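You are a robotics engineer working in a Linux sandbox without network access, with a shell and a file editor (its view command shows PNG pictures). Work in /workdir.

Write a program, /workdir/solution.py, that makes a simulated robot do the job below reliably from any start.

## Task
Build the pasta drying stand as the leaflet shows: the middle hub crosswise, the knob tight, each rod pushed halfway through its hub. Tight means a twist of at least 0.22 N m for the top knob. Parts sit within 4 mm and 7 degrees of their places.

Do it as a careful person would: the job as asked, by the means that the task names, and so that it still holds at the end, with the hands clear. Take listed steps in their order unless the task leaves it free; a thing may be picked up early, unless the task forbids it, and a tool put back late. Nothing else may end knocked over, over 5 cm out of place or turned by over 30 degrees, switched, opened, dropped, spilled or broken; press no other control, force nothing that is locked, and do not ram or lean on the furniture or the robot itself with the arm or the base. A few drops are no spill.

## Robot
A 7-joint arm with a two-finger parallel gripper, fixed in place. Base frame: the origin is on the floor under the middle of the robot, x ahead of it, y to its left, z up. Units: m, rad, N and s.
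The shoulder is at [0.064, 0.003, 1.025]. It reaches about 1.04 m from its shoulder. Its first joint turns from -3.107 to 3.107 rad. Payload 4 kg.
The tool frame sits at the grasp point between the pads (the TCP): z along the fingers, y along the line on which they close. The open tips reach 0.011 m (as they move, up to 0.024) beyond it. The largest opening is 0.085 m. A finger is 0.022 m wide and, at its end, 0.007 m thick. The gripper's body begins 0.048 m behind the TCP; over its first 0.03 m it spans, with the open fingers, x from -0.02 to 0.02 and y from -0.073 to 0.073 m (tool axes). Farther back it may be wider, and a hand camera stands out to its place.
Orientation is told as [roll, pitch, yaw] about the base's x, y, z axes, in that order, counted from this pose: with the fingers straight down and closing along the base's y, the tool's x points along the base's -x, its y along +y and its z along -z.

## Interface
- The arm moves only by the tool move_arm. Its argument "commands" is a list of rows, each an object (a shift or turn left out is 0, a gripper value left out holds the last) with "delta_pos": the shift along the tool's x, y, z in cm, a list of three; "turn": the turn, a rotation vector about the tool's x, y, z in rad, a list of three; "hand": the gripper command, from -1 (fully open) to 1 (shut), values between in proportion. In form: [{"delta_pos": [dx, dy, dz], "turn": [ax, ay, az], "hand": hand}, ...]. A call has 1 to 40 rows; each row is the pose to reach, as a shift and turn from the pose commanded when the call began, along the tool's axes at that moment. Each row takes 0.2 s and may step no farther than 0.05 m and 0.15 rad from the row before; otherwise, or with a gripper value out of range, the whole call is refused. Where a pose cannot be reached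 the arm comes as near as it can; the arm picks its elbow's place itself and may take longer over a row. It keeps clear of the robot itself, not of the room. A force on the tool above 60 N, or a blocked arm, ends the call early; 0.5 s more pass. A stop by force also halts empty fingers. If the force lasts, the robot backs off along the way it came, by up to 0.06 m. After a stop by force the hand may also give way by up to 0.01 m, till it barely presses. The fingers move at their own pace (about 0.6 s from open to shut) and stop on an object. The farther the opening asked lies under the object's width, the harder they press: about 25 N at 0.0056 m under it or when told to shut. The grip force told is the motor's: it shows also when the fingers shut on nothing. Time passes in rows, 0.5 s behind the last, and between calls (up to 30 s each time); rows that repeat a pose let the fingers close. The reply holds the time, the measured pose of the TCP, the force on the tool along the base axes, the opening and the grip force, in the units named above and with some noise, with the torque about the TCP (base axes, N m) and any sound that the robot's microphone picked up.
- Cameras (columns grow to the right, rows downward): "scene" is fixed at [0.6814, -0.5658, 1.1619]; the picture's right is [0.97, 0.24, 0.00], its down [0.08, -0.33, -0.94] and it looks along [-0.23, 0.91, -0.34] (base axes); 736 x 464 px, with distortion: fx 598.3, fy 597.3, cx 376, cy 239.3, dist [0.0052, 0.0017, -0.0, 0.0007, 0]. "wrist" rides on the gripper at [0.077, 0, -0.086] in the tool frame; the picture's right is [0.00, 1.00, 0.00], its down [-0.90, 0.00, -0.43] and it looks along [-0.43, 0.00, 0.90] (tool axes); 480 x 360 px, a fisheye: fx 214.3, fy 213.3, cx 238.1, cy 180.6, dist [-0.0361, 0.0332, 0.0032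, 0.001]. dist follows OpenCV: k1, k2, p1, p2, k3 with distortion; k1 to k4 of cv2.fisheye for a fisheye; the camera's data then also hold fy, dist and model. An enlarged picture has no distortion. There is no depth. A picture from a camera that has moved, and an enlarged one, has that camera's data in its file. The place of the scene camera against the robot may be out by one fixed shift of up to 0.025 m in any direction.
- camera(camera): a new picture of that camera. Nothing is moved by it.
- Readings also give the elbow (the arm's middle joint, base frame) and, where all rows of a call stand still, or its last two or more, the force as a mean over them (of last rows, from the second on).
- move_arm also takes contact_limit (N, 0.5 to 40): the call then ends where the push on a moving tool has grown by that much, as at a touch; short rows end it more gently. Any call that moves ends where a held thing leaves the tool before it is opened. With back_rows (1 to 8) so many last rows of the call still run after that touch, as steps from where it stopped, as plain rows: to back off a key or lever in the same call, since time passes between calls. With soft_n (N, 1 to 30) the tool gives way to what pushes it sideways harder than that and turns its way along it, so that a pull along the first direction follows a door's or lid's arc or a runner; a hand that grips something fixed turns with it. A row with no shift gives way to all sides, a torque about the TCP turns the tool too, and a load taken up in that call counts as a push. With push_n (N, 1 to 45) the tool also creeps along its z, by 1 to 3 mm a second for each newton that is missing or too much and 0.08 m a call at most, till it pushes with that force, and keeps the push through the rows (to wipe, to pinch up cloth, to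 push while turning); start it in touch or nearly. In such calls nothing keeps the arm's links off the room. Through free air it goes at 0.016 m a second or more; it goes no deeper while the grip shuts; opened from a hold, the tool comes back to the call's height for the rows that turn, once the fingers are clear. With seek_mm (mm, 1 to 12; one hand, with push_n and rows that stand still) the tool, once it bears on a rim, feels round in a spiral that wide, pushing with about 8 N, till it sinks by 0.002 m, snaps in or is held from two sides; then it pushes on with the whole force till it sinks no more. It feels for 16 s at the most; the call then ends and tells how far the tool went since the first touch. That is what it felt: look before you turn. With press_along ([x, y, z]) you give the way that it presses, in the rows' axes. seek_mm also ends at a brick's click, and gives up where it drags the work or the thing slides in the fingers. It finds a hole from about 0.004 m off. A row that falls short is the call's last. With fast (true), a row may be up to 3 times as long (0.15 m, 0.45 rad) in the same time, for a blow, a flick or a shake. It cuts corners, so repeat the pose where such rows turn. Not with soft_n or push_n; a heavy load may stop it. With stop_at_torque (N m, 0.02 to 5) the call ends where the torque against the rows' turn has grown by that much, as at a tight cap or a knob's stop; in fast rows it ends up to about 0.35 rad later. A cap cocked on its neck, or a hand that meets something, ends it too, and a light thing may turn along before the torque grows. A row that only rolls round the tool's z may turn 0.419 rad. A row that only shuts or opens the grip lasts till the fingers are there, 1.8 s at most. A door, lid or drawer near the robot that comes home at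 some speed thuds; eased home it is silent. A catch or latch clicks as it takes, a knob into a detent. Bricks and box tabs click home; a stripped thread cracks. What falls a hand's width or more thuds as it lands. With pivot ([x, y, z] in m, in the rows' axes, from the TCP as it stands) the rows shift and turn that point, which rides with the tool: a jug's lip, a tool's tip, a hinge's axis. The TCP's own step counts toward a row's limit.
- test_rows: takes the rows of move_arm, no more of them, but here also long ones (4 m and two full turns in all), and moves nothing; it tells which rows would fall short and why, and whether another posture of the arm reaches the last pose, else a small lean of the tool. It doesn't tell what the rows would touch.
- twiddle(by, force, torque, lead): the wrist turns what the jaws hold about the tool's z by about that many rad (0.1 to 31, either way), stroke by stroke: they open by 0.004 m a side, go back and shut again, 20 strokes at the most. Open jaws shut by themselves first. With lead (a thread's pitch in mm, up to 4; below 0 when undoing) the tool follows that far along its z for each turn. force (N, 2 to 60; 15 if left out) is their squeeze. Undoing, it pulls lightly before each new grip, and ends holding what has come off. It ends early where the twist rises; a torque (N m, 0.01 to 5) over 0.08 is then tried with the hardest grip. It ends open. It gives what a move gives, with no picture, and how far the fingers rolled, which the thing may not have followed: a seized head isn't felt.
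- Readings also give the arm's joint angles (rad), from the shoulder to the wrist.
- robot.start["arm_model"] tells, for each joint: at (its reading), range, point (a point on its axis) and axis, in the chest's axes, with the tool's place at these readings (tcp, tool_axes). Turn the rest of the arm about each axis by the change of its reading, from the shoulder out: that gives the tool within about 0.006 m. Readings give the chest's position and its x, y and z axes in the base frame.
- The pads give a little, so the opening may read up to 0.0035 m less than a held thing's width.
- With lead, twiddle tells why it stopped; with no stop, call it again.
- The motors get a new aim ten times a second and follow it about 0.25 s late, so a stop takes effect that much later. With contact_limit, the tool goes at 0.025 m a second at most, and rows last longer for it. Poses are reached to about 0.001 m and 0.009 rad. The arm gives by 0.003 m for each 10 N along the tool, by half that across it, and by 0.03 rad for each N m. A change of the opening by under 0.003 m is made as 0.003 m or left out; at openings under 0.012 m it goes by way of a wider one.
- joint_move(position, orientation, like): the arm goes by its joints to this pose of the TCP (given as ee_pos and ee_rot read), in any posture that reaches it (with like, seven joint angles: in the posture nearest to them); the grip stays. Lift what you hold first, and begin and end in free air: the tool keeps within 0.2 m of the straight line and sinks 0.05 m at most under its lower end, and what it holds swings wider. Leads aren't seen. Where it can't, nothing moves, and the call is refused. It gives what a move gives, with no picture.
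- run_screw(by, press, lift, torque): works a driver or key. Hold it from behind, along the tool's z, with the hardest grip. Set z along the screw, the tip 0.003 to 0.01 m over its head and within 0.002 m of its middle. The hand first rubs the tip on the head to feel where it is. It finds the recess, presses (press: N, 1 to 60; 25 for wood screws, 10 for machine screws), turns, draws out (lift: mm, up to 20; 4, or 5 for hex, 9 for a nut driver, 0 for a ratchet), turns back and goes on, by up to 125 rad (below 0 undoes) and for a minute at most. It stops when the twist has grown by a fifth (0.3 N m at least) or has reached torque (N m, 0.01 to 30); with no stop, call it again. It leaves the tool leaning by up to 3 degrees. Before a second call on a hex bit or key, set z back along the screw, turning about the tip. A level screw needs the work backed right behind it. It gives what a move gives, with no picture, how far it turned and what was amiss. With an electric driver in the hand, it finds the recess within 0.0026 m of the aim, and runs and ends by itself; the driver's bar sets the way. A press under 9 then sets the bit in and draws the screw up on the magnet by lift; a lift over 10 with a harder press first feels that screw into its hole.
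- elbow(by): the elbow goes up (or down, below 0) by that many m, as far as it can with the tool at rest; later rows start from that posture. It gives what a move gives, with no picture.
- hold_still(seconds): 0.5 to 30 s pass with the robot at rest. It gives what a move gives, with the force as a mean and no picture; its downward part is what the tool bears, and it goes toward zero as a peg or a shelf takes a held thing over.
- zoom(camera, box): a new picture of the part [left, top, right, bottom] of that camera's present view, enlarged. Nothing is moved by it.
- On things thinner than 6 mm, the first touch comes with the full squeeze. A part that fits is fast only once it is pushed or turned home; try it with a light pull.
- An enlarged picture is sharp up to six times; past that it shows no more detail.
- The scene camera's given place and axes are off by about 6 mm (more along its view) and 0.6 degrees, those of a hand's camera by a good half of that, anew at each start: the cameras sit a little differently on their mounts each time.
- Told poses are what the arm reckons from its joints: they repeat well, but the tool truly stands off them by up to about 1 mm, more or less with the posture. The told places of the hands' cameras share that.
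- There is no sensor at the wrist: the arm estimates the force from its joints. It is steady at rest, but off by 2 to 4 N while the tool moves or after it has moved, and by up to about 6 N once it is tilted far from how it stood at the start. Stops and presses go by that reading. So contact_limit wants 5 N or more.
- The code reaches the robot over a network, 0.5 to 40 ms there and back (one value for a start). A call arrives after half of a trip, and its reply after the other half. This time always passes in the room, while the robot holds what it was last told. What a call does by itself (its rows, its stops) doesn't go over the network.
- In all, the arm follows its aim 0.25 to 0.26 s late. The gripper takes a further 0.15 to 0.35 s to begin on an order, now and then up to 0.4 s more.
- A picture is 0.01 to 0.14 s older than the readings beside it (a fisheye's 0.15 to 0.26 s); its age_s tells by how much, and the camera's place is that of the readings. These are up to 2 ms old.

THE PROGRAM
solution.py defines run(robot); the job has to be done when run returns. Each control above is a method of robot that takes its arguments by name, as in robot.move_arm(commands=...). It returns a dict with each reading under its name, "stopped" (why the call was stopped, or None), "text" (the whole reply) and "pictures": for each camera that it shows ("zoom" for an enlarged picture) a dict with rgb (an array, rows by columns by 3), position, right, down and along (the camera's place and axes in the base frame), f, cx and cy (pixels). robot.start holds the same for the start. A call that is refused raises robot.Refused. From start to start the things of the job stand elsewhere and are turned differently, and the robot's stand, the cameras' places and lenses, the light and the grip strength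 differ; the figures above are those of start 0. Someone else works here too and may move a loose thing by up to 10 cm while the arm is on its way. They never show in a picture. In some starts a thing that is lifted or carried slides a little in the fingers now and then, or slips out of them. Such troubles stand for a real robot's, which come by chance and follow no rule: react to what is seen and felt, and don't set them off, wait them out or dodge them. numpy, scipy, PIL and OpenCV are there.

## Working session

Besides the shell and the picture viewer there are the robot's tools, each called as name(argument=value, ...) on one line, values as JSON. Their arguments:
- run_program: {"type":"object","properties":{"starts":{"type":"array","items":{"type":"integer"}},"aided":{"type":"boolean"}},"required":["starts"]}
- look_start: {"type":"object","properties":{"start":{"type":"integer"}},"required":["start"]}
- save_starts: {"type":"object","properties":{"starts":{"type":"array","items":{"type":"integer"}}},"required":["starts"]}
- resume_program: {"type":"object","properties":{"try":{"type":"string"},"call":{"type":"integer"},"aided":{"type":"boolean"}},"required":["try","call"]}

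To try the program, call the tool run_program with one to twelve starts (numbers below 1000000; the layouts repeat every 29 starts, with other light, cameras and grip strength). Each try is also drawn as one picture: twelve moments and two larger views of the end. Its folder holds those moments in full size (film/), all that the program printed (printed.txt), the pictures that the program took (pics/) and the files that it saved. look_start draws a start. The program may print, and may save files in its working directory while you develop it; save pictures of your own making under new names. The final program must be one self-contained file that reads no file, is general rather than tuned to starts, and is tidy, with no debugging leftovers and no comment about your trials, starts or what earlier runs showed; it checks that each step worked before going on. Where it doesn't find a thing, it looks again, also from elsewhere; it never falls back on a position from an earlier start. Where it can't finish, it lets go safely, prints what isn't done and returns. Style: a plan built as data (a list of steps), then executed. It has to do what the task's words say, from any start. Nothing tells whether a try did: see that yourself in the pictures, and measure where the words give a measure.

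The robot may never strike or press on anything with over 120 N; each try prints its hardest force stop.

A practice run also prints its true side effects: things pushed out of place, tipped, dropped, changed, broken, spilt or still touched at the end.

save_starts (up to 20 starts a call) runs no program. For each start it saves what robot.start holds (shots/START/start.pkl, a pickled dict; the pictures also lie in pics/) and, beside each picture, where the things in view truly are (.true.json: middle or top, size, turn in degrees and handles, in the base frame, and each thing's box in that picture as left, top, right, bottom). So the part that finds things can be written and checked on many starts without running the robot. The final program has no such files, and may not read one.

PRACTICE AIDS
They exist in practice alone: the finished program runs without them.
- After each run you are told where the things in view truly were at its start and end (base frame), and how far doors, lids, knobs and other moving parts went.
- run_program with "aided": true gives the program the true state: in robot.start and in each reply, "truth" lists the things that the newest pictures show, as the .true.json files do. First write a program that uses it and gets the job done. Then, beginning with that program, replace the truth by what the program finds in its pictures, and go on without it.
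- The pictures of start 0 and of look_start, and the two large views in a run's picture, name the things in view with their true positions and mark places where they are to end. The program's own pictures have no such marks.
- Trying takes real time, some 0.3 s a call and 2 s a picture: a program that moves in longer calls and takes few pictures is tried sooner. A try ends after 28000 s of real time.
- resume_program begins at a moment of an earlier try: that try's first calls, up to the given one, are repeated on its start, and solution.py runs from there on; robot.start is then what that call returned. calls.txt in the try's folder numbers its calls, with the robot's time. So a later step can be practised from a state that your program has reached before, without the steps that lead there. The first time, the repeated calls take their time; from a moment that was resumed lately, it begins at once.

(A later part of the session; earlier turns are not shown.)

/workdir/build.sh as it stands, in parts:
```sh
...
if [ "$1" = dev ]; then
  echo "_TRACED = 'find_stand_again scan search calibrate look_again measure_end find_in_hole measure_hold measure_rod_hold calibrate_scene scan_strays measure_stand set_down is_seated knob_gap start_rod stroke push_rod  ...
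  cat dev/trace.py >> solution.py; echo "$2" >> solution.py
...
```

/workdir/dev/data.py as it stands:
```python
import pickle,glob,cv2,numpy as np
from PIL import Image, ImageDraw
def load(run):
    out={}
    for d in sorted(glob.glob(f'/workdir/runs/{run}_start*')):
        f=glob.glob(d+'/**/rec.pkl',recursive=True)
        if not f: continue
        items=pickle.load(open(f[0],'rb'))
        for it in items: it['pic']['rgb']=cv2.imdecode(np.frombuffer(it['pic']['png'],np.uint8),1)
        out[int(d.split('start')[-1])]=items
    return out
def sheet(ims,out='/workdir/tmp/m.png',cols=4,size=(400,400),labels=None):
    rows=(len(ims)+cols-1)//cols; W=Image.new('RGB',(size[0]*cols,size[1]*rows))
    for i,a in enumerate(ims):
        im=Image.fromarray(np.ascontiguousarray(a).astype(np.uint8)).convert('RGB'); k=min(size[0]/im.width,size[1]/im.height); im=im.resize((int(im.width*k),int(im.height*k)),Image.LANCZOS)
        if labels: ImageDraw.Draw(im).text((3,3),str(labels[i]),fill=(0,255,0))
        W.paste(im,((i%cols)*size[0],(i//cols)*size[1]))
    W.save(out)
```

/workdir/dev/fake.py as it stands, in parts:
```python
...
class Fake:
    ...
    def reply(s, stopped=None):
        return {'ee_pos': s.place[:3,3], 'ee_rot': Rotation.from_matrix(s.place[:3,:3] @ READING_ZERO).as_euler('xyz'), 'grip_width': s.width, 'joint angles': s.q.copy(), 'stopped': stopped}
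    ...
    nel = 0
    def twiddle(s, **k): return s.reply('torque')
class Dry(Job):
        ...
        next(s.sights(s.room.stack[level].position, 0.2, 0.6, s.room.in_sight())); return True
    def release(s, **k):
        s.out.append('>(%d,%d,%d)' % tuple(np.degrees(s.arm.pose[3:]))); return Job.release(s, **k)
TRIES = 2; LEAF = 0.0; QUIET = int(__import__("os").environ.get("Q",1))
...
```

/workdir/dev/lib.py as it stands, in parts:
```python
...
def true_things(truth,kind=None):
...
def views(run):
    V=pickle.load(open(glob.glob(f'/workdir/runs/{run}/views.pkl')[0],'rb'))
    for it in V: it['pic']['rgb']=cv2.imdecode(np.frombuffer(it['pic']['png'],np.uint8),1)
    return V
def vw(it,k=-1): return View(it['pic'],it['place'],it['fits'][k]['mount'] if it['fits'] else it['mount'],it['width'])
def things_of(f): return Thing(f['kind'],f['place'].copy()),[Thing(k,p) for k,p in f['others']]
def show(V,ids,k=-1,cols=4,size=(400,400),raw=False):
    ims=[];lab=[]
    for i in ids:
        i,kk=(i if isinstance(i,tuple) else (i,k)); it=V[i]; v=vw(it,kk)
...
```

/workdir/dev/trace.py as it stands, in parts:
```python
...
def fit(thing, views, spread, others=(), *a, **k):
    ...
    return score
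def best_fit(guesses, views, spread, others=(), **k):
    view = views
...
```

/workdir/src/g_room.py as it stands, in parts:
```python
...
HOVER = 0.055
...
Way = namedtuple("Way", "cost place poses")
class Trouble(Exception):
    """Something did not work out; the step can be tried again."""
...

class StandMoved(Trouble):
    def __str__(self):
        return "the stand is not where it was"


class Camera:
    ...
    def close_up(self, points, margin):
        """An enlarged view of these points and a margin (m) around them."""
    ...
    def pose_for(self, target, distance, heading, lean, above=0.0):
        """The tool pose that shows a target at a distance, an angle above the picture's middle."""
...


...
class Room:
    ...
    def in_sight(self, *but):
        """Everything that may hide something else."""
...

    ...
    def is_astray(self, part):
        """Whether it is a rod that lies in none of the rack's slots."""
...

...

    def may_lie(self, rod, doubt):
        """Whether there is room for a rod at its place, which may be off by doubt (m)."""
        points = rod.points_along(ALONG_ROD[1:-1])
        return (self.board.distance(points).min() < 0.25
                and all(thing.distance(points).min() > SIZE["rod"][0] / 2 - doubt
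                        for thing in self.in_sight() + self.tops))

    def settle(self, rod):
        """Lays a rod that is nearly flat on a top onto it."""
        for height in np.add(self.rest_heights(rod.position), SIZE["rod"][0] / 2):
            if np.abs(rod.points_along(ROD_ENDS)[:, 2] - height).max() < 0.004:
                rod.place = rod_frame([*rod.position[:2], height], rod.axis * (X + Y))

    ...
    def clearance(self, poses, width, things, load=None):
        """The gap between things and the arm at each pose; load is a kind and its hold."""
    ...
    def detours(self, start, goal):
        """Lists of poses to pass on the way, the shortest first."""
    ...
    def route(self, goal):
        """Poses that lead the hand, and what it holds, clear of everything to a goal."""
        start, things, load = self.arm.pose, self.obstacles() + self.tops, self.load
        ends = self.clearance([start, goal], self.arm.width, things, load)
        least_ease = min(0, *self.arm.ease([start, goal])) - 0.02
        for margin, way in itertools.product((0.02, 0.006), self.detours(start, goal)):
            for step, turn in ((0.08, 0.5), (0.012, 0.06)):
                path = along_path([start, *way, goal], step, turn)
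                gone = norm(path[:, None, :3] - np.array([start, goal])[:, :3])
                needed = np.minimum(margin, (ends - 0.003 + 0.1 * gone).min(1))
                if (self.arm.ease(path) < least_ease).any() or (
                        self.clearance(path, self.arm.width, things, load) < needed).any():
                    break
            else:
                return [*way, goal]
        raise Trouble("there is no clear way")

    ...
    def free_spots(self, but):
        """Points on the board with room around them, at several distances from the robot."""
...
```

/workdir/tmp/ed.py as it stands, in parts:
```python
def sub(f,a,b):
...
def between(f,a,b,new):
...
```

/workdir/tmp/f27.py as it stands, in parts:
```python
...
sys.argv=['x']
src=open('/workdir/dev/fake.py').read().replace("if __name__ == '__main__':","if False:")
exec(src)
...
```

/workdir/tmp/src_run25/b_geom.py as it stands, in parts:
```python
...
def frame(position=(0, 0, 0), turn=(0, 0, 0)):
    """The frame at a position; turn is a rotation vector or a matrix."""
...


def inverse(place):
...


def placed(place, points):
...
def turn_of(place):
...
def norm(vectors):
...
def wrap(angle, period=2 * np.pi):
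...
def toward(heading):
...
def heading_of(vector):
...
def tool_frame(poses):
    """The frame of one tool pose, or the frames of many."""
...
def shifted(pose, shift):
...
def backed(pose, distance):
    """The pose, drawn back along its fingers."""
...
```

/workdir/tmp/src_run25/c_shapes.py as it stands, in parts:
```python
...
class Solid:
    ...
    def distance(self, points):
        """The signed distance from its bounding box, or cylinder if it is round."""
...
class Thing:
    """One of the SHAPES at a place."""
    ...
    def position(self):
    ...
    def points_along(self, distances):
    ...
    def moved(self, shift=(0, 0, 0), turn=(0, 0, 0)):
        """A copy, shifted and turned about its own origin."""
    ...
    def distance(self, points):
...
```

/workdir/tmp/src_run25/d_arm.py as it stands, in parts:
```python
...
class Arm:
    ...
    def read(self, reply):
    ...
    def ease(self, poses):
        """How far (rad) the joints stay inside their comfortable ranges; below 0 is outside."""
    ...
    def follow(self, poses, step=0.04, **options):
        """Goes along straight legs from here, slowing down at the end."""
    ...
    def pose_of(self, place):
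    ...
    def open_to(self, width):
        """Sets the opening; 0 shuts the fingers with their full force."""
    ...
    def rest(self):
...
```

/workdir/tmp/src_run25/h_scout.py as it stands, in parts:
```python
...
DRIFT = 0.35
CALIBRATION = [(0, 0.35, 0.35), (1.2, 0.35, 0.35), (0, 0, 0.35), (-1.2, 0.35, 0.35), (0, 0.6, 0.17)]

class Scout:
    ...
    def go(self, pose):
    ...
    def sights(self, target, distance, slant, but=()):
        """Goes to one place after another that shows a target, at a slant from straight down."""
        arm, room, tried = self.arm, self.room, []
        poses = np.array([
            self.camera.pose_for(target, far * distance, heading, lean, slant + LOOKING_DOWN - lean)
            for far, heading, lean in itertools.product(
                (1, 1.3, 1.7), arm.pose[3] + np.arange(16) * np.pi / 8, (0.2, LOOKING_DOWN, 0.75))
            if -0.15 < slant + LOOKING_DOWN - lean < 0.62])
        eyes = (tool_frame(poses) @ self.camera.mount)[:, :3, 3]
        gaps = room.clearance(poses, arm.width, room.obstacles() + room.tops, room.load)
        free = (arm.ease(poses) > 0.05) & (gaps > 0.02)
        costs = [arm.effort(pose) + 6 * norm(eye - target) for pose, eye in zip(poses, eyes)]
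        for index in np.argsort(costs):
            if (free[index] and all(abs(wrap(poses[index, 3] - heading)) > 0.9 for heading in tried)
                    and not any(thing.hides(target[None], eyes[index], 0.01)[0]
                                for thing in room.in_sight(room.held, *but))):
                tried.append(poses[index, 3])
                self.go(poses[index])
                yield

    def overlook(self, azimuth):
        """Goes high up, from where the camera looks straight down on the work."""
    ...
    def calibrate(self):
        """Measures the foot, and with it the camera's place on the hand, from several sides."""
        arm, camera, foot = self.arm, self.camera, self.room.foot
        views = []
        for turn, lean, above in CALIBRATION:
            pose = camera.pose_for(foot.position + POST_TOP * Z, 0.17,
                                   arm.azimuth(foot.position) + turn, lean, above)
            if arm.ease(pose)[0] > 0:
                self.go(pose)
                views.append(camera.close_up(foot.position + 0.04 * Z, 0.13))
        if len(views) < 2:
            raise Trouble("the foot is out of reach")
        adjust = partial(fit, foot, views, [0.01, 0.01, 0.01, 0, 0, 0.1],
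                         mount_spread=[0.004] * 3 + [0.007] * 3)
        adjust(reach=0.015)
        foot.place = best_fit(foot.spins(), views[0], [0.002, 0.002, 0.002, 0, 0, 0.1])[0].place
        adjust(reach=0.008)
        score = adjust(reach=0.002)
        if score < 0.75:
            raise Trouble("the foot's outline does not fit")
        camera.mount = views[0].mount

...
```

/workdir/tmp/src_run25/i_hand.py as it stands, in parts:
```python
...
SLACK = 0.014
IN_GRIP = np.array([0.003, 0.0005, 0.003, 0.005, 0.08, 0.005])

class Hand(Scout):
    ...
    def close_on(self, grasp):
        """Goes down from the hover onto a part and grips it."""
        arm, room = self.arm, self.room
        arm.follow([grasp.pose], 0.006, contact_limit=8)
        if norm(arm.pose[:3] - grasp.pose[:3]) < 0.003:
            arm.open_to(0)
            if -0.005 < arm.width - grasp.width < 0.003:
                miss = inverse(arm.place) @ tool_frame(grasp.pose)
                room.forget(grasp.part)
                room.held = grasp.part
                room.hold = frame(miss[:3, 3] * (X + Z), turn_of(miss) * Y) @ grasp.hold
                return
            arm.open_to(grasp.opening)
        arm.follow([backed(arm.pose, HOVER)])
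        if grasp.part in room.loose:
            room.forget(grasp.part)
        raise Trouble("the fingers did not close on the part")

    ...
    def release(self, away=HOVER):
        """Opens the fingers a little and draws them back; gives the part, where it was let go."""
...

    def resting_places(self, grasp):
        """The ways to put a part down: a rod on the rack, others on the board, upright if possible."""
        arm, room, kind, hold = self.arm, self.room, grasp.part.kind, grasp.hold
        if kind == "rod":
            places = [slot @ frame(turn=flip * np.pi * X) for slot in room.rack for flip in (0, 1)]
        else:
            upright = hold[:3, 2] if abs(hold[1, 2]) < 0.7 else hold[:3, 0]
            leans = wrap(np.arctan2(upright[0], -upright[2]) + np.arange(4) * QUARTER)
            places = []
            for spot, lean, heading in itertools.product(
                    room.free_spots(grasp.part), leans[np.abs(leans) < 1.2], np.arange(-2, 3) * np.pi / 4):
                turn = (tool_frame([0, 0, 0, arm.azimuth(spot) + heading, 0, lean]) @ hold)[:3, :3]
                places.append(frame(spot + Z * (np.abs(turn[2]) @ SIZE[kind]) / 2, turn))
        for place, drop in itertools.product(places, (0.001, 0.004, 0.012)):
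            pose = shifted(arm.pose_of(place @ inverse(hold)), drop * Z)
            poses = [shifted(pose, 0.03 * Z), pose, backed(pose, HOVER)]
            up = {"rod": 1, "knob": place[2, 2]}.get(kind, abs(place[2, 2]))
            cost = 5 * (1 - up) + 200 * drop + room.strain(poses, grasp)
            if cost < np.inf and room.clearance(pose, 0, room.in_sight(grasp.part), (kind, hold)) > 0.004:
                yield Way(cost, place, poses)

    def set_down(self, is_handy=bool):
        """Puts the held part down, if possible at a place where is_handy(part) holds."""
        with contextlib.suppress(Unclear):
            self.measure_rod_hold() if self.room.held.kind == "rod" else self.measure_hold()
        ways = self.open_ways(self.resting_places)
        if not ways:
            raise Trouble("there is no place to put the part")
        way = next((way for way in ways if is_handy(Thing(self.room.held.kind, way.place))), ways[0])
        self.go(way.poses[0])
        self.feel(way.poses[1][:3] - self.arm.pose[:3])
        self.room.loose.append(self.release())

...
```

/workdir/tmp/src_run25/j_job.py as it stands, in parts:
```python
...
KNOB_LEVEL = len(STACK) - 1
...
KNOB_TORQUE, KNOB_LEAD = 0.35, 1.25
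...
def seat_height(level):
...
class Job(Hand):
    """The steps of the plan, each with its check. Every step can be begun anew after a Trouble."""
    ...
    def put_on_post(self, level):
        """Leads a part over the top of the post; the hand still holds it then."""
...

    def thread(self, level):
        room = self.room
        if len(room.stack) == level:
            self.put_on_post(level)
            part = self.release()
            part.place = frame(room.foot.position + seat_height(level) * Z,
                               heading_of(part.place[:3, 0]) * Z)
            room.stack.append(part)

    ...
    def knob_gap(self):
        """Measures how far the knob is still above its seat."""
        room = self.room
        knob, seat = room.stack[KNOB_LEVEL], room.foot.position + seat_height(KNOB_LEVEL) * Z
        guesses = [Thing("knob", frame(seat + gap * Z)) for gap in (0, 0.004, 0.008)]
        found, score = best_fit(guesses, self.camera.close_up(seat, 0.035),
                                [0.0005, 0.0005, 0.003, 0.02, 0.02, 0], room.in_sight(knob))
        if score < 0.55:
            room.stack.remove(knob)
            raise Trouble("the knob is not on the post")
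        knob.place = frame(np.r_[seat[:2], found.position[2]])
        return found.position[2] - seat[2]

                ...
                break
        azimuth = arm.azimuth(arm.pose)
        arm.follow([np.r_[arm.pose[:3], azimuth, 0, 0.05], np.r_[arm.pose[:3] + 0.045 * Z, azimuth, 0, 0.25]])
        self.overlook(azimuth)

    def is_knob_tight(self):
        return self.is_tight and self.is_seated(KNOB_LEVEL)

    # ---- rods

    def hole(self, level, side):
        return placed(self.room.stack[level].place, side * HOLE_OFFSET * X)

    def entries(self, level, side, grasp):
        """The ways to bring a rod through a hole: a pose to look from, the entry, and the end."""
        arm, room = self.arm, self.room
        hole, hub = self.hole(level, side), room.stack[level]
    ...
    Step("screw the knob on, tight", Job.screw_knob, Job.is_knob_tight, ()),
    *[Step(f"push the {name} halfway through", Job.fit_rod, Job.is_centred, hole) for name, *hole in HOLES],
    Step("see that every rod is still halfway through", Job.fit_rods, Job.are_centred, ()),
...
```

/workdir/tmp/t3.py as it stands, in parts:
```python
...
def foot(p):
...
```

View /workdir/tmp/m.png

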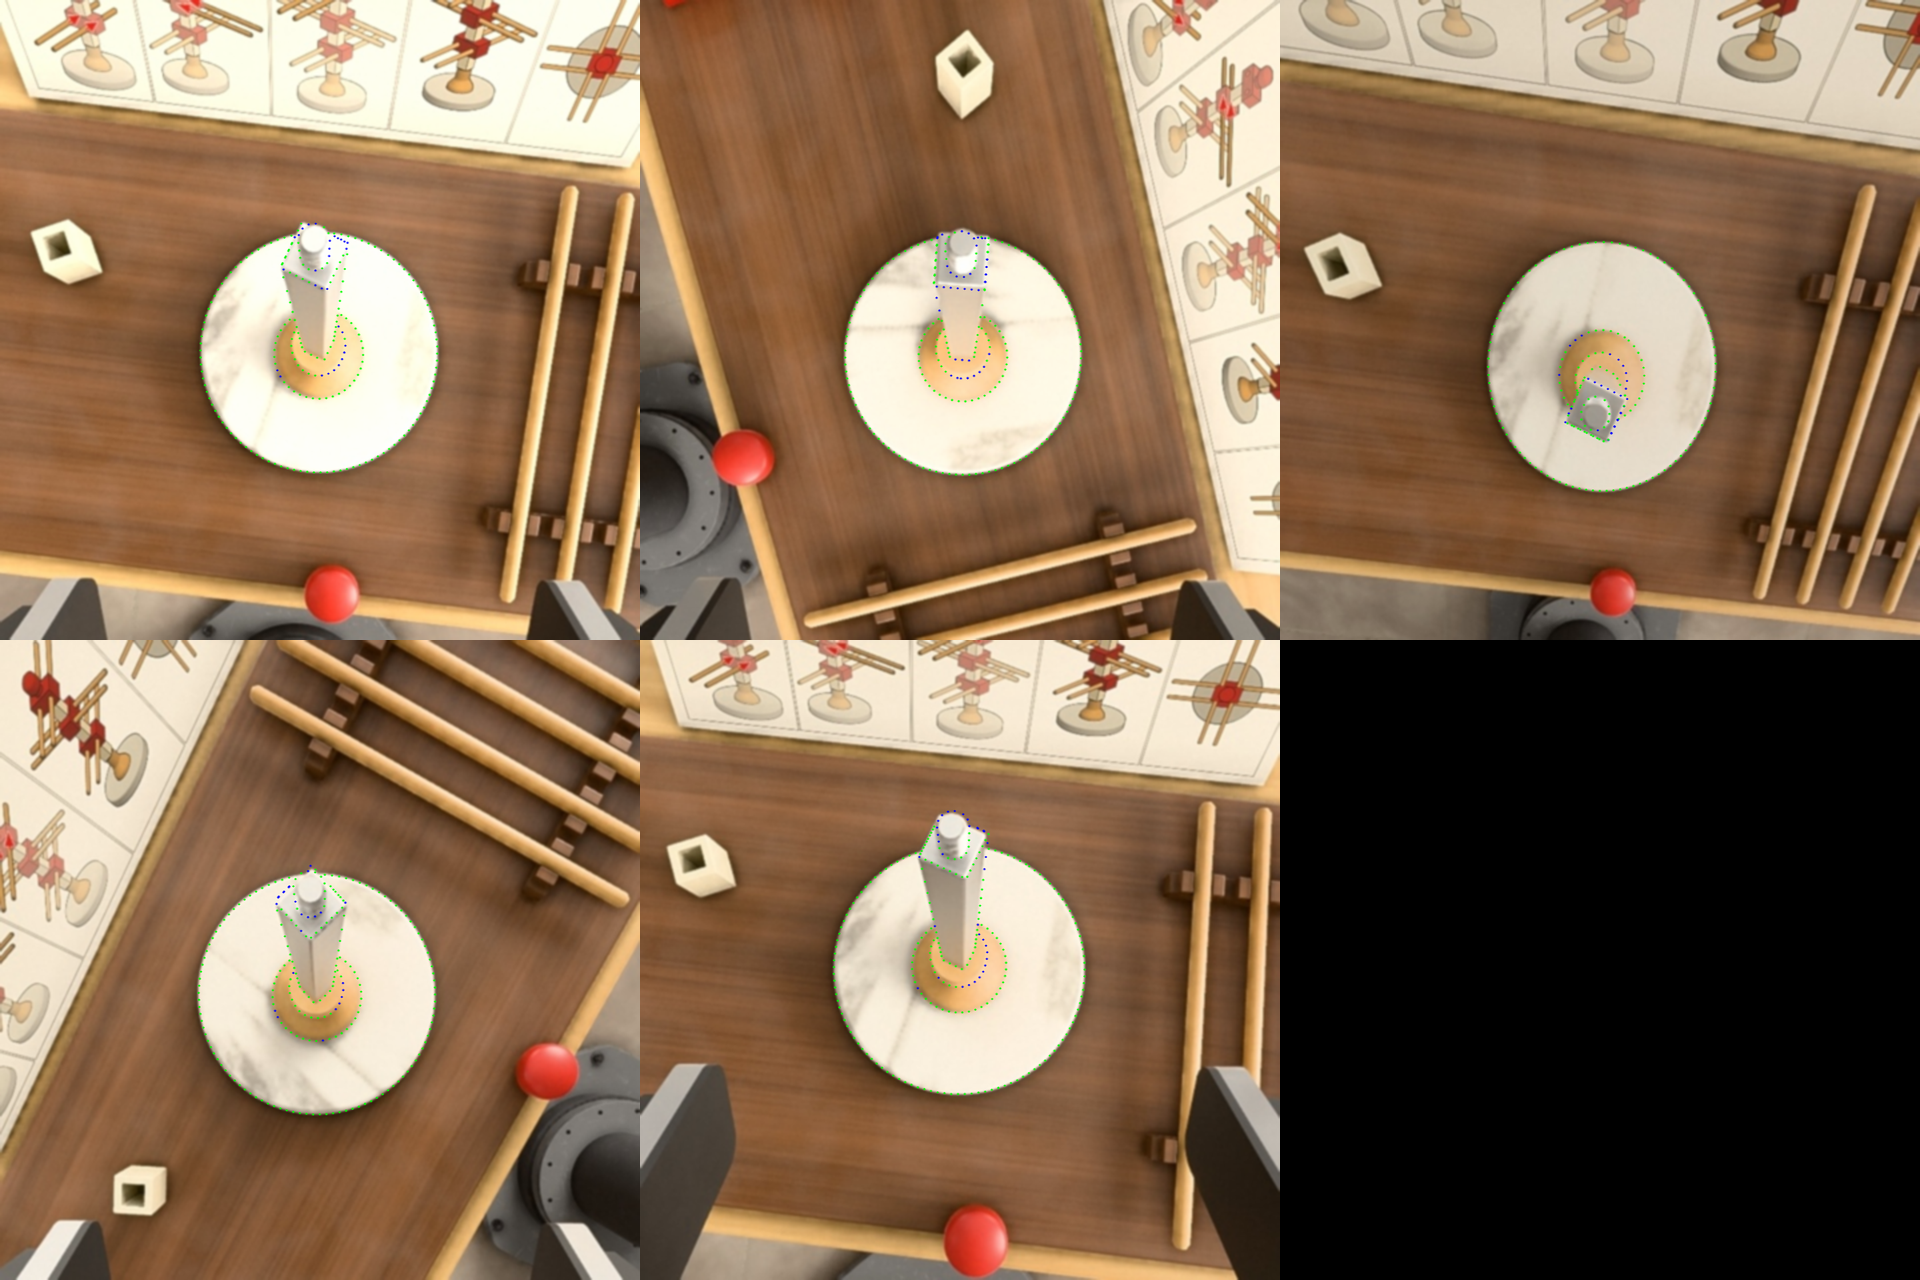

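```bash
cd /workdir && cat > tmp/c2.py <<'EOF'
exec(open('/workdir/dev/lib.py').read())
import sys
for run in sys.argv[1:]:
    V=views(run); out=[]
    last=[i for i,it in enumerate(V[:12]) if it['fits'] and it['fits'][-1]['kind']=='foot'][-1]
    f=V[last]['fits'][-1]; d=inverse(V[0]['mount'])@f['mount']
    T=true_things([it['truth'] for it in V if it['truth']][0],'foot')[0]
    e=(f['place'][:3,3]-T.position); az=heading_of(T.position-[0.064,0,0])
    for it in V:
        for k,ft in enumerate(it['fits'][:1]):
            if ft['kind'] in('collar','hub','knob') and norm(ft['place'][:3,3]-it['place'][:3,3])<0.026 and it['width']<SIZE[ft['kind']].max()+0.002 and it['name']=='wrist' and len(out)<5:
                t,o=things_of(ft); v=vw(it,k)
                s=fit(t,v,[0.003,0.003,0.003,0.005,0.08,0.005],o,it['place'][:3,:3])
                out.append('%s %.1f(%.2f<%.2f)'%(t.kind[0],1000*placed(inverse(it['place']),t.position)[1],s,ft['score']))
    print(run,'mount',d[:3,3]*1000,np.degrees(turn_of(d)),'foot err rad %.1f tan %.1f z %.1f'%(1000*e@toward(az),1000*e@toward(az+QUARTER),1000*e[2]),*out)
EOF
python3 tmp/c2.py $(cd runs; ls -d 027_* 026_*)
```

```text
026_start122 mount [ 1.7   1.34 -3.64] [-0.2  -0.04  0.  ] foot err rad -0.2 tan 0.2 z -0.0 c 0.1(0.87<0.85) h -0.2(0.86<0.88) c 0.1(0.84<0.85) h -0.1(0.83<0.85) c -0.2(0.83<0.83)
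026_start126 mount [ 0.   -2.49 -4.52] [0.13 0.35 0.18] foot err rad -0.2 tan 0.1 z 0.0 c -0.2(0.89<0.87) h -0.4(0.87<0.86) c -0.2(0.88<0.87) h -0.4(0.89<0.90) c -0.3(0.87<0.87)
027_start100 mount [ 3.36 -3.09 -2.7 ] [ 0.05  0.14 -0.45] foot err rad 0.3 tan 0.0 z -0.6 c 0.3(0.87<0.87) h 0.3(0.92<0.92) c 0.5(0.82<0.84) h 0.3(0.85<0.86) c 0.2(0.87<0.86)
027_start11 mount [ 4.85  0.65 -0.22] [-0.3   0.18  0.19] foot err rad -0.7 tan -1.4 z -0.8 c 0.2(0.76<0.78) h 0.4(0.87<0.87) c 0.3(0.73<0.72) h 0.5(0.92<0.92) c 0.3(0.86<0.86)
027_start118 mount [-3.99  1.8  -3.95] [0.14 0.25 0.36] foot err rad -0.3 tan -1.0 z 0.8 c 0.0(0.82<0.83) h 0.1(0.72<0.87) c 0.3(0.83<0.83) h 0.1(0.87<0.89) c 0.0(0.85<0.85)
027_start12 mount [ 0.58  0.1  -0.66] [ 0.08 -0.1  -0.03] foot err rad 0.1 tan -0.1 z -0.9 c 0.1(0.84<0.82) h -0.0(0.90<0.92) c -0.0(0.89<0.89) h -0.2(0.90<0.89) c 0.1(0.81<0.83)
027_start125 mount [-1.13 -0.44  3.89] [0.06 0.04 0.11] foot err rad -0.9 tan -0.4 z -0.4 c -0.1(0.83<0.82) h -0.1(0.84<0.82) c -0.1(0.85<0.85) h -0.1(0.92<0.92) c 0.1(0.84<0.84)
027_start14 mount [ 2.61 -0.22  6.05] [-0.07 -0.01 -0.29] foot err rad 0.3 tan 0.0 z 0.2 c 0.3(0.72<0.69) h 0.8(0.88<0.91) c 1.0(0.82<0.65) h 0.5(0.81<0.84) c 0.6(0.72<0.72)
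027_start143 mount [-2.54 -3.42 -2.  ] [-0.16 -0.45  0.41] foot err rad -0.3 tan 1.2 z -0.0 c -0.6(0.82<0.79) h -0.4(0.84<0.82) c -0.4(0.83<0.85) h -0.5(0.88<0.89) c -0.5(0.85<0.83)
027_start15 mount [ 3.03 -2.44  1.61] [-0.17 -0.17 -0.23] foot err rad -0.3 tan -0.7 z 0.5 c 0.6(0.73<0.71) h 0.5(0.88<0.90) c 0.5(0.81<0.80) h 0.5(0.81<0.84) c 0.6(0.86<0.86)
027_start16 mount [ 2.15 -1.78  2.77] [ 0.   -0.05 -0.5 ] foot err rad -0.2 tan -1.9 z 0.4 c 1.7(0.76<0.61) c 1.7(0.79<0.72) h 1.4(0.92<0.56) c 1.6(0.82<0.61) h 1.6(0.87<0.58)
027_start17 mount [ 1.44  0.98 -0.73] [0.13 0.59 0.11] foot err rad 0.1 tan 0.0 z -0.5 c -0.1(0.84<0.83) h 0.1(0.93<0.93) c -0.2(0.88<0.88) h -0.2(0.86<0.86)
```

```bash
cd /workdir && for f in runs/02[167]_start*/log.txt; do awk '/is_seated/{s=1} s&&/ fit v/{print $5,$6; s=0}' $f; done | sort | awk '{a[$1]=a[$1]" "$2} END{for(k in a) print k, a[k]}' | cut -c1-330; for f in runs/02[167]_start*/log.txt; do awk '/knob_gap/{s=1} s&&/best/{printf "%s ", $6; s=0}' $f; done; echo;  for f in runs/02[67]_start*/log.txt; do echo -n "$f "; awk '/screw the knob/,/twiddle/' $f | grep -c CONTACT; done; grep -h "CONTACT" runs/02[67]_start*/log.txt | awk '{print $(NF-1)}' | cut -c1-4 | sort | uniq -c
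```

```text
knob  0.84 0.85 0.86 0.86 0.87 0.87 0.87 0.88 0.89 0.89 0.89 0.90 0.91 0.92 0.92 0.94 0.95
0.91 0.94 0.89 0.93 0.90 0.92 0.93 0.84 0.94 0.93 0.94 0.95 0.94 0.94 0.95 0.89 0.89 0.81 0.90 0.93 0.89 0.92 0.93 0.93 0.93 0.94 0.93 0.91 0.89 0.92 0.91 0.90 0.91 0.88 0.87 0.92 0.94 0.92 0.94 0.95 0.93 0.91 0.85 0.86 0.89 0.78 0.36 0.86 0.89 0.91 0.85 0.84 0.90 0.28 
runs/026_start122/log.txt 0
runs/026_start126/log.txt 0
runs/027_start100/log.txt 0
runs/027_start11/log.txt 0
runs/027_start118/log.txt 0
runs/027_start12/log.txt 0
runs/027_start125/log.txt 0
runs/027_start14/log.txt 4
runs/027_start143/log.txt 0
runs/027_start15/log.txt 0
runs/027_start16/log.txt 0
runs/027_start17/log.txt 0
      1 0.88
      4 0.94
      2 1.03
      4 1.05
```

```bash
cd /workdir && for f in runs/02[67]_start*/log.txt; do echo -n "$(dirname $f): "; awk '/carry_out/{st=$0; sub(/.*===== /,"",st); sub(/ \(real.*/,"",st)} /CONTACT/{c[st]++} END{for(k in c) printf "[%s x%d] ", k, c[k]; print ""}' $f | sed 's/push the //g; s/ halfway through//g; s/ on the post//g; s/put the //g'; done; python3 - <<'EOF'
exec(open('/workdir/dev/lib.py').read())
W=views('027_start14')
show(W,[(58,0),(60,0),(62,0),63,64],cols=5,size=(380,380))
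EOF
```

```text
runs/026_start122: [second rod of the lowest hub x1] 
runs/026_start126: 
runs/027_start100: 
runs/027_start11: 
runs/027_start118: 
runs/027_start12: 
runs/027_start125: 
runs/027_start14: [screw the knob on, tight x4] 
runs/027_start143: [second rod of the middle hub x3] [first rod of the middle hub x1] 
runs/027_start15: 
runs/027_start16: [middle hub, crosswise x2] 
runs/027_start17: 
```

View /workdir/tmp/m.png

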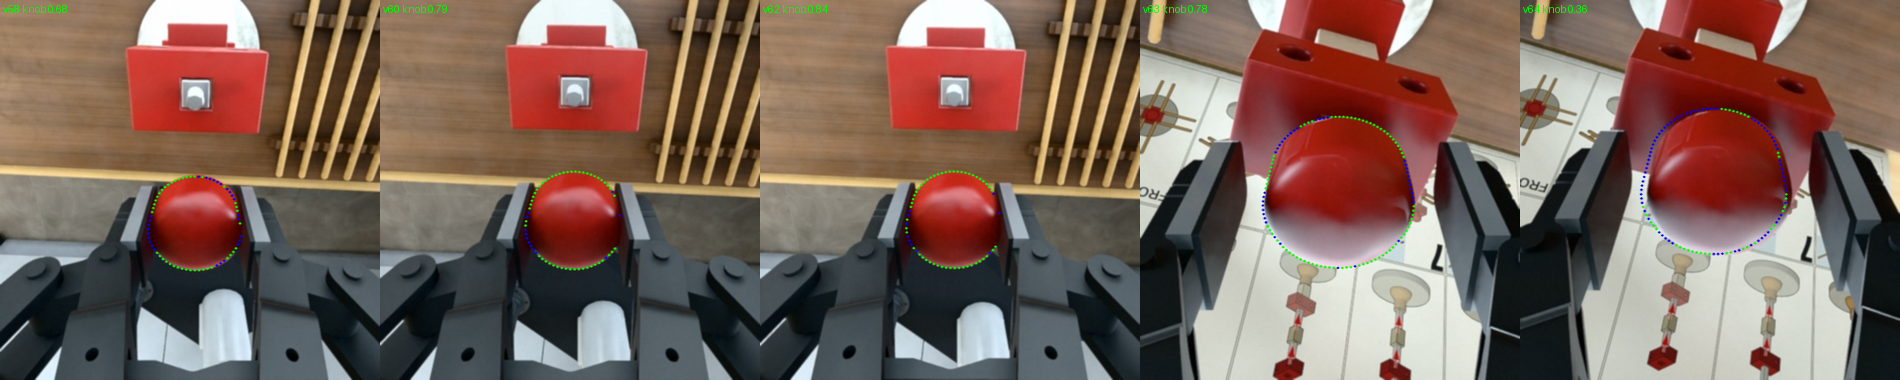

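```bash
cd /workdir && grep "best/11" runs/027_start17/log.txt | head -12 | cut -c1-130; for f in runs/02[167]_start*/log.txt; do awk '/carry_out/{s=0; p=($0~/put the/)} p&&/release/{s=1} s&&/ fit v/{print $5,$6; s=0}' $f; done | sort | awk '{a[$1]=a[$1]" "$2} END{for(k in a) print k, a[k]}' | cut -c1-200; awk '/first rod of the middle/,/second rod of the middle/' runs/027_start143/log.txt | grep -v "best/68\|measure_\|search\|fetch" | cut -c1-170 | sed -n 8,34p
```

```text
  46.8 #37     best/11 v14 rod 0.98 [662.5 172.4 770.5] moved [3.9 4.  0. ] [-0. -0.  0.] err [ 5.5  4.4 -0.5] tilt 90 ends [-0.5 
  46.8 #38     best/11 v15 rod 0.97 [632.  194.6 770.5] moved [-0.6 -0.7  0. ] [-0.  -0.   0.1] err [ 1.   0.6 -0.5] tilt 90 ends 
  46.8 #39     best/11 v16 rod 0.97 [685.6 143.  770.5] moved [-0.2 -0.3  0. ] [-0.  -0.   0.1] err [ 1.6  1.  -0.5] tilt 90 ends 
  46.8 #40     best/11 v17 rod 0.99 [707.2 112.1 770.5] moved [-4.8 -5.   0. ] [-0. -0.  0.] err [-2.8 -3.9 -0.5] tilt 90 ends [-0
  46.8 #41     best/11 v18 rod 0.61 [736.9  87.1 770.5] moved [-4.4 -4.7  0. ] [-0.  -0.   0.1] err [ 0.9 -2.9 -0.5] tilt 90 ends 
  46.8 #42     best/11 v19 rod 0.94 [347.2 252.8 770.5] moved [-4.1  4.   0. ] [ 0.  -0.   0.1] err [-283.8   58.8   -0.5] tilt 90
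  46.8 #43     best/11 v20 rod 0.85 [257.3 348.5 770.5] moved [ 21.9 -21.4   0. ] [-0.   0.  -0.1] err [-373.7  154.5   -0.5] tilt
  46.8 #44     best/11 v21 rod 0.34 [353.7 492.9 770.5] moved [ 0.2 -0.3  0. ] [-0.   0.  -0.1] err [-277.3  298.9   -0.5] tilt 90
  63.8 #53     best/11 v26 rod 0.99 [738.6  91.9 770.5] moved [1.9 1.9 0. ] [-0.  -0.   0.1] err [ 2.6  1.9 -0.5] tilt 90 ends [-0
hub  0.75 0.79 0.80 0.81 0.82 0.82 0.82 0.83 0.83 0.83 0.84 0.84 0.84 0.84 0.84 0.84 0.85 0.85 0.85 0.85 0.86 0.87 0.87 0.87 0.87 0.88 0.88 0.88 0.88 0.88 0.88 0.88 0.89 0.89 0.90 0.90 0.90 0.91 0.91 
collar  0.56 0.68 0.75 0.76 0.76 0.77 0.81 0.81 0.82 0.82 0.84 0.84 0.84 0.85 0.85 0.85 0.86 0.87 0.87 0.87 0.87 0.88 0.88 0.88 0.88 0.88 0.88 0.88 0.89 0.89 0.89 0.89 0.90 0.90 0.90 0.90 0.91 0.91 0.
 848.5 #510     go [520 232 835] [45  0 16]
 850.8 #511     close_on rod [531 243 782] [45  0 16] w 0.010 cost 7.71
 856.2 #514    go [ 412  221 1022] [129   0  16]
 864.6 #520    best/1 v145 hub 0.91 [289.1 340.3 936. ] moved [0.3 0.6 0. ] [ 0.   0.  -0.3] err [-0.9  1.3 -0. ] tilt 0
 864.6 #522     fit v147 hub 0.95 [289.1 340.3 936. ] moved [0. 0. 0.] [0. 0. 0.] err [-0.9  1.3 -0. ] tilt 0
 864.6 #522     best/11 v147 rod 0.92 [ 422.4  208.7 1012.5] moved [ 0.  -0.1  0. ] [-0. -0.  0.] err [-0.6  0.7  0.5] tilt 90 ends [-0.2  1.2]
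 864.6 #522    go [405 229 946] [129   0  16]
 873.6 #527     fit v149 hub 0.98 [289.1 340.3 936. ] moved [0. 0. 0.] [0. 0. 0.] err [-0.9  1.3 -0. ] tilt 0
 873.6 #527     best/11 v149 rod 0.90 [415.6 215.4 935.7] moved [ 0.1 -0.1  0. ] [-0. -0. -0.] err [-0.4  0.4  0.7] tilt 89 ends [ 1.2 -0.7]
 873.6 #527    go [405 229 946] [129   0  16]
 882.8 #531    push_rod 
 884.3 #532     !! move_arm stopped in row 5: CONTACT None [0.3937, 0.2439, 0.946] 0.0097  
 888.0 #535    go [ 411  222 1021] [129   0  16]
 891.8 #539    best/1 v150 hub 0.88 [288.9 339.7 936. ] moved [-0.2 -0.6  0. ] [0.  0.  0.2] err [-1.1  0.7 -0. ] tilt 0
 891.8 #541     fit v152 hub 0.95 [288.9 339.7 936. ] moved [0. 0. 0.] [0. 0. 0.] err [-1.1  0.7 -0. ] tilt 0
 891.8 #541     best/11 v152 rod 0.93 [ 420.6  209.7 1010.9] moved [ 0.1 -0.2  0.2] [0. 0. 0.] err [-1.4  1.7 -0.1] tilt 90 ends [0.4 0.4]
 891.8 #541    go [406 228 947] [129   0  15]
 901.1 #546     fit v154 hub 0.98 [288.9 339.7 936. ] moved [0. 0. 0.] [0. 0. 0.] err [-1.1  0.7 -0. ] tilt 0
 901.1 #546     best/11 v154 rod 0.92 [415.6 215.6 935.3] moved [ 0.3 -0.5  0.3] [0.1 0.1 0. ] err [-1.4  1.6 -0.7] tilt 90 ends [ 0.2 -0.6]
 901.1 #546    go [406 228 947] [129   0  16]
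 907.8 #548    push_rod 
 910.4 #551     best/1 v155 hub 0.77 [288.9 339.9 936. ] moved [0.1 0.1 0. ] [0.  0.  0.2] err [-1.1  0.9 -0. ] tilt 0
 910.4 #551    push_rod 
 912.9 #554     best/1 v156 hub 0.83 [288.9 340.4 936. ] moved [0.  0.6 0. ] [0.  0.  0.2] err [-1.1  1.4 -0. ] tilt 0
 912.9 #554    push_rod 
 915.6 #557     best/1 v157 hub 0.92 [289.  339.9 936. ] moved [0.1 0.1 0. ] [0.  0.  0.1] err [-1.   0.9 -0. ] tilt 0
 915.6 #557    release 
```

```bash
cd /workdir && awk '/screw the knob/,0' runs/027_start16/log.txt | cut -c1-150 | sed -n 20,34p;  tail -5 runs/027_start16/log.txt | cut -c1-150; tail -3 runs/027_start16/q.txt
```

```text
 596.1 #393   fetch 
 596.1 #393    search 
 596.1 #393     go [ 359  465 1064] [-49   0  25]
 596.1 #393      TROUBLE there is no clear way
 596.1 #393   fetch 
 596.1 #393    search 
 596.1 #393     go [ 359  465 1064] [-49   0  25]
 596.1 #393      TROUBLE there is no clear way
 596.1 #393   fetch 
 596.1 #393    search 
 596.1 #393     go [ 359  465 1064] [-49   0  25]
 596.1 #393      TROUBLE there is no clear way
 596.1 #393   fetch 
 596.1 #393    search 
 596.1 #393     go [ 359  465 1064] [-49   0  25]
 596.1 #393   go [ 285  281 1150] [51  0 25]
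 596.1 #393    TROUBLE there is no clear way
 596.1 #393   go [ 285  281 1150] [51  0 25]
 596.1 #393    TROUBLE there is no clear way
 596.1 #393  real 802.1324200630188
389 move_arm 2 [0.4065, 0.4314, 1.0498] [1.117, 0.621, 0.475, 1.018, -0.272, 1.559, 0.18] [0.4, -0.8, -2.7] 0.0517 []
390 move_arm 2 [0.4067, 0.431, 1.0494] [1.115, 0.623, 0.475, 1.018, -0.272, 1.557, 0.18] [0.1, -0.6, -2.5] 0.0517 []
391 twiddle 0 [0.4058, 0.432, 1.0465] [1.213, 0.648, 0.67, 1.035, -0.374, 1.567, -3.067] [-0.6, -0.7, -0.2] 0.0547 []
```

```bash
cd /workdir && python3 - <<'EOF'
exec(open('/workdir/tmp/ed.py').read())
between('src/g_room.py','    def may_lie(','    def settle(','''    def may_lie(self, rod, doubt):
        """Whether a rod has room at its place, give or take a doubt (m), and both halves a rest."""
        points = rod.points_along(ALONG_ROD[1:-1])
        gaps = np.min([thing.distance(points) for thing in self.in_sight() + self.tops], axis=0)
        gaps -= SIZE["rod"][0] / 2
        return (self.board.distance(points).min() < 0.25 and gaps.min() > -doubt
                and all(half.min() < doubt + 0.015 for half in np.array_split(gaps, 2)))

''')
sub('src/g_room.py','''class StandMoved(Trouble):''','''class NoWay(Trouble):
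    def __str__(self):
        return "there is no clear way"


class StandMoved(Trouble):''')
sub('src/g_room.py','''        least_ease = min(0, *self.arm.ease([start, goal])) - 0.02
        for margin, way in itertools.product((0.02, 0.006), self.detours(start, goal)):
''','''        least_ease = min(0, *self.arm.ease([start, goal]))
        for (margin, strain), way in itertools.product(((0.02, 0.02), (0.006, 0.02), (0.006, 0.5)),
                                                       self.detours(start, goal)):
''')
sub('src/g_room.py','(self.arm.ease(path) < least_ease).any()','(self.arm.ease(path) < least_ease - strain).any()')
sub('src/g_room.py','raise Trouble("there is no clear way")','raise NoWay')
sub('src/h_scout.py','''                self.go(poses[index])
                yield
''','''                with contextlib.suppress(NoWay):
                    self.go(poses[index])
                    yield
''')
sub('src/h_scout.py','''CALIBRATION = [(0, 0.35, 0.35), (1.2, 0.35, 0.35), (0, 0, 0.35), (-1.2, 0.35, 0.35), (0, 0.6, 0.17)]''',
'''CALIBRATION = [(0.6, 0), (0, 0), (0.25, -2.1), (0.25, 0), (0.25, 2.1)]  # leans and wrist turns''')
sub('src/h_scout.py','''        for turn, lean, above in CALIBRATION:
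            pose = camera.pose_for(foot.position + POST_TOP * Z, 0.17,
                                   arm.azimuth(foot.position) + turn, lean, above)
''','''        for lean, turn in CALIBRATION:
            aimed = np.r_[foot.position + STUD_TOP * Z, arm.azimuth(foot.position), 0, lean]
            pose = arm.pose_of(tool_frame(aimed) @ frame(-0.06 * Z, turn * Z))
''')
sub('dev/fake.py','''        for turn, lean, above in CALIBRATION:
            pose = s.camera.pose_for(r.foot.position + POST_TOP * Z, 0.17, s.arm.azimuth(r.foot.position) + turn, lean, above)
''','''        for lean, turn in CALIBRATION:
            pose = s.arm.pose_of(tool_frame(np.r_[r.foot.position + STUD_TOP * Z, s.arm.azimuth(r.foot.position), 0, lean]) @ frame(-0.06 * Z, turn * Z))
''')
sub('src/i_hand.py','IN_GRIP = np.array([0.003, 0.0005,','IN_GRIP = np.array([0.003, 0.0015,')
between('src/i_hand.py','    def resting_places(','    def set_down(','''    def resting_places(self, grasp):
        """The ways to put a part down: best a rod on the rack, and others upright on the board."""
        arm, room, kind, hold = self.arm, self.room, grasp.part.kind, grasp.hold
        places = [slot @ frame(turn=flip * np.pi * X)
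                  for slot in room.rack for flip in (0, 1) if kind == "rod"]
        upright = hold[:3, 2] if abs(hold[1, 2]) < 0.7 else hold[:3, 0]
        leans = wrap(np.arctan2(upright[0], -upright[2]) + np.arange(4) * QUARTER)
        for spot, lean, heading in itertools.product(
                room.free_spots(grasp.part), leans[np.abs(leans) < 1.2], np.arange(-2, 3) * np.pi / 4):
            turn = (tool_frame([0, 0, 0, arm.azimuth(spot) + heading, 0, lean]) @ hold)[:3, :3]
            height = np.abs(turn[2]) @ SIZE[kind]
            if height < 0.1:
                places.append(frame(spot + height / 2 * Z, turn))
        for place, drop in itertools.product(places, (0.001, 0.004, 0.012)):
            pose = shifted(arm.pose_of(place @ inverse(hold)), drop * Z)
            poses = [shifted(pose, 0.03 * Z), pose, backed(pose, HOVER)]
            fitness = {"rod": not room.is_astray(Thing(kind, place)),
                       "knob": place[2, 2]}.get(kind, abs(place[2, 2]))
            cost = 5 * (1 - fitness) + 200 * drop + room.strain(poses, grasp)
            if cost < np.inf and room.clearance(pose, 0, room.in_sight(grasp.part), (kind, hold)) > 0.004:
                yield Way(cost, place, poses)

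''')
between('src/j_job.py','    def thread(','    # ---- rods','''    def leave_on_post(self, away):
        room, part = self.room, self.release(away)
        part.place = frame(room.foot.position + seat_height(len(room.stack)) * Z,
                           heading_of(part.place[:3, 0]) * Z)
        room.stack.append(part)

    def find_on_post(self, part):
        """Looks whether a part hangs above its seat; it then counts as loose again."""
        room = self.room
        room_above = room.foot.position[2] + STUD_TOP + 0.02 - part.position[2]
        guesses = [part.moved(height * Z) for height in np.arange(0.006, room_above, 0.006)]
        view = self.camera.close_up([guesses[0].position, guesses[-1].position], 0.04)
        found, score = best_fit(guesses, view, [0.002, 0.002, 0.005, 0.1, 0.1, 0.2], room.in_sight())
        if score > 0.7:
            room.loose.append(found)

    def thread(self, level):
        room = self.room
        if len(room.stack) > level and not self.is_seated(level):
            self.find_on_post(room.stack.pop())
        if len(room.stack) == level:
            self.put_on_post(level)
            self.leave_on_post(HOVER)

    def is_seated(self, level):
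        room, part = self.room, self.room.stack[level]
        for _ in itertools.islice(self.sights(part.position, 0.2, 0.6, room.in_sight()), 3):
            found = part.moved()
            score = fit(found, self.camera.close_up(part.position, 0.045),
                        [0.0015, 0.0015, 0.003, 0.01, 0.01, 0.05], room.in_sight(part))
            if score > 0.6 and norm(found.position - part.position) < 0.003:
                return True
        return False

    # ---- the knob

    def surround_knob(self):
        """Sets the open fingers round the knob, as upright as the arm's reach lets it."""
        arm = self.arm
        point = self.room.stack[KNOB_LEVEL].position + 0.014 * Z
        poses = [np.r_[point, arm.azimuth(point), 0, lean] for lean in np.arange(0, 0.2, 0.01)]
        pose = next((pose for pose in poses if arm.ease(pose)[0] > -0.05), poses[-1])
        if norm(arm.pose[:3] - point) > 0.015:
            arm.open_to(SIZE["knob"][0] + SLACK)
            self.go(backed(pose, 0.035))
        arm.follow([pose], 0.01)
        arm.aim(0 * Z, point)

    def turn_knob(self):
        """Turns the knob on by some turns, if the fingers find it; notes whether it resists."""
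        arm, room = self.arm, self.room
        self.surround_knob()
        arm.open_to(SIZE["knob"][0] - 0.006)
        if arm.width < SIZE["knob"][0] - 0.004:
            room.stack.pop()
            arm.open_to(SIZE["knob"][0] + SLACK)
            raise Trouble("the knob is not on the post")
        arm.read(self.robot.twiddle(by=31, force=15, torque=KNOB_TORQUE, lead=KNOB_LEAD))
        self.is_tight = "torque" in (arm.stopped or "")

    def screw_knob(self):
        arm = self.arm
        if len(self.room.stack) == KNOB_LEVEL:
            self.put_on_post(KNOB_LEVEL)
            self.leave_on_post(0)
        for _ in range(6):
            self.turn_knob()
            if self.is_tight:
                break
        azimuth = arm.azimuth(arm.pose)
        arm.follow([np.r_[arm.pose[:3], azimuth, 0, 0.05], np.r_[arm.pose[:3] + 0.045 * Z, azimuth, 0, 0.25]])
        self.overlook(azimuth)

    def is_knob_tight(self):
        return self.is_tight and self.is_seated(KNOB_LEVEL)

''')
sub('src/j_job.py','''        arm.open_to(SIZE["knob"][0] - 0.006)
        if arm.width < SIZE["knob"][0] - 0.004:''','''        arm.open_to(0)
        if arm.width < SIZE["knob"][0] - 0.005:''')
sub('dev/fake.py','''    def release(s, **k):
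        s.out.append('>(%d,%d,%d)' % tuple(np.degrees(s.arm.pose[3:]))); return Job.release(s, **k)''','''    def release(s, *a, **k):
        s.out.append('>(%d,%d,%d)' % tuple(np.degrees(s.arm.pose[3:]))); return Job.release(s, *a, **k)''')
sub('dev/fake.py',"    def twiddle(s, **k): return s.reply('torque')","    def twiddle(s, **k): s.width = 0.054; return s.reply('torque')")
EOF
sed -i 's/is_seated knob_gap/is_seated turn_knob find_on_post/' build.sh; python3 dev/fake.py 13 27 | cut -c1-160
```

```text
13 True 1637 17s q3 0.55 lim 0.13 short 0 el 8 -0.4:3/55 0.4:3/60 0.4:7/90 -0.1:0/85 0.4:4/28 0.3:1/85 
27 True 1775 34s q3 0.91 lim 0.06 short 0 el 17 -0.4:1/51 0.6:3/79 0.4:4/92 0.4:8/109 0.4:0/37 -0.4:0/49 0.1:0/86 0.4:0/44 0.4:5/43 -0.8:1/36 0.5:1/29 -0.4:4/91
```

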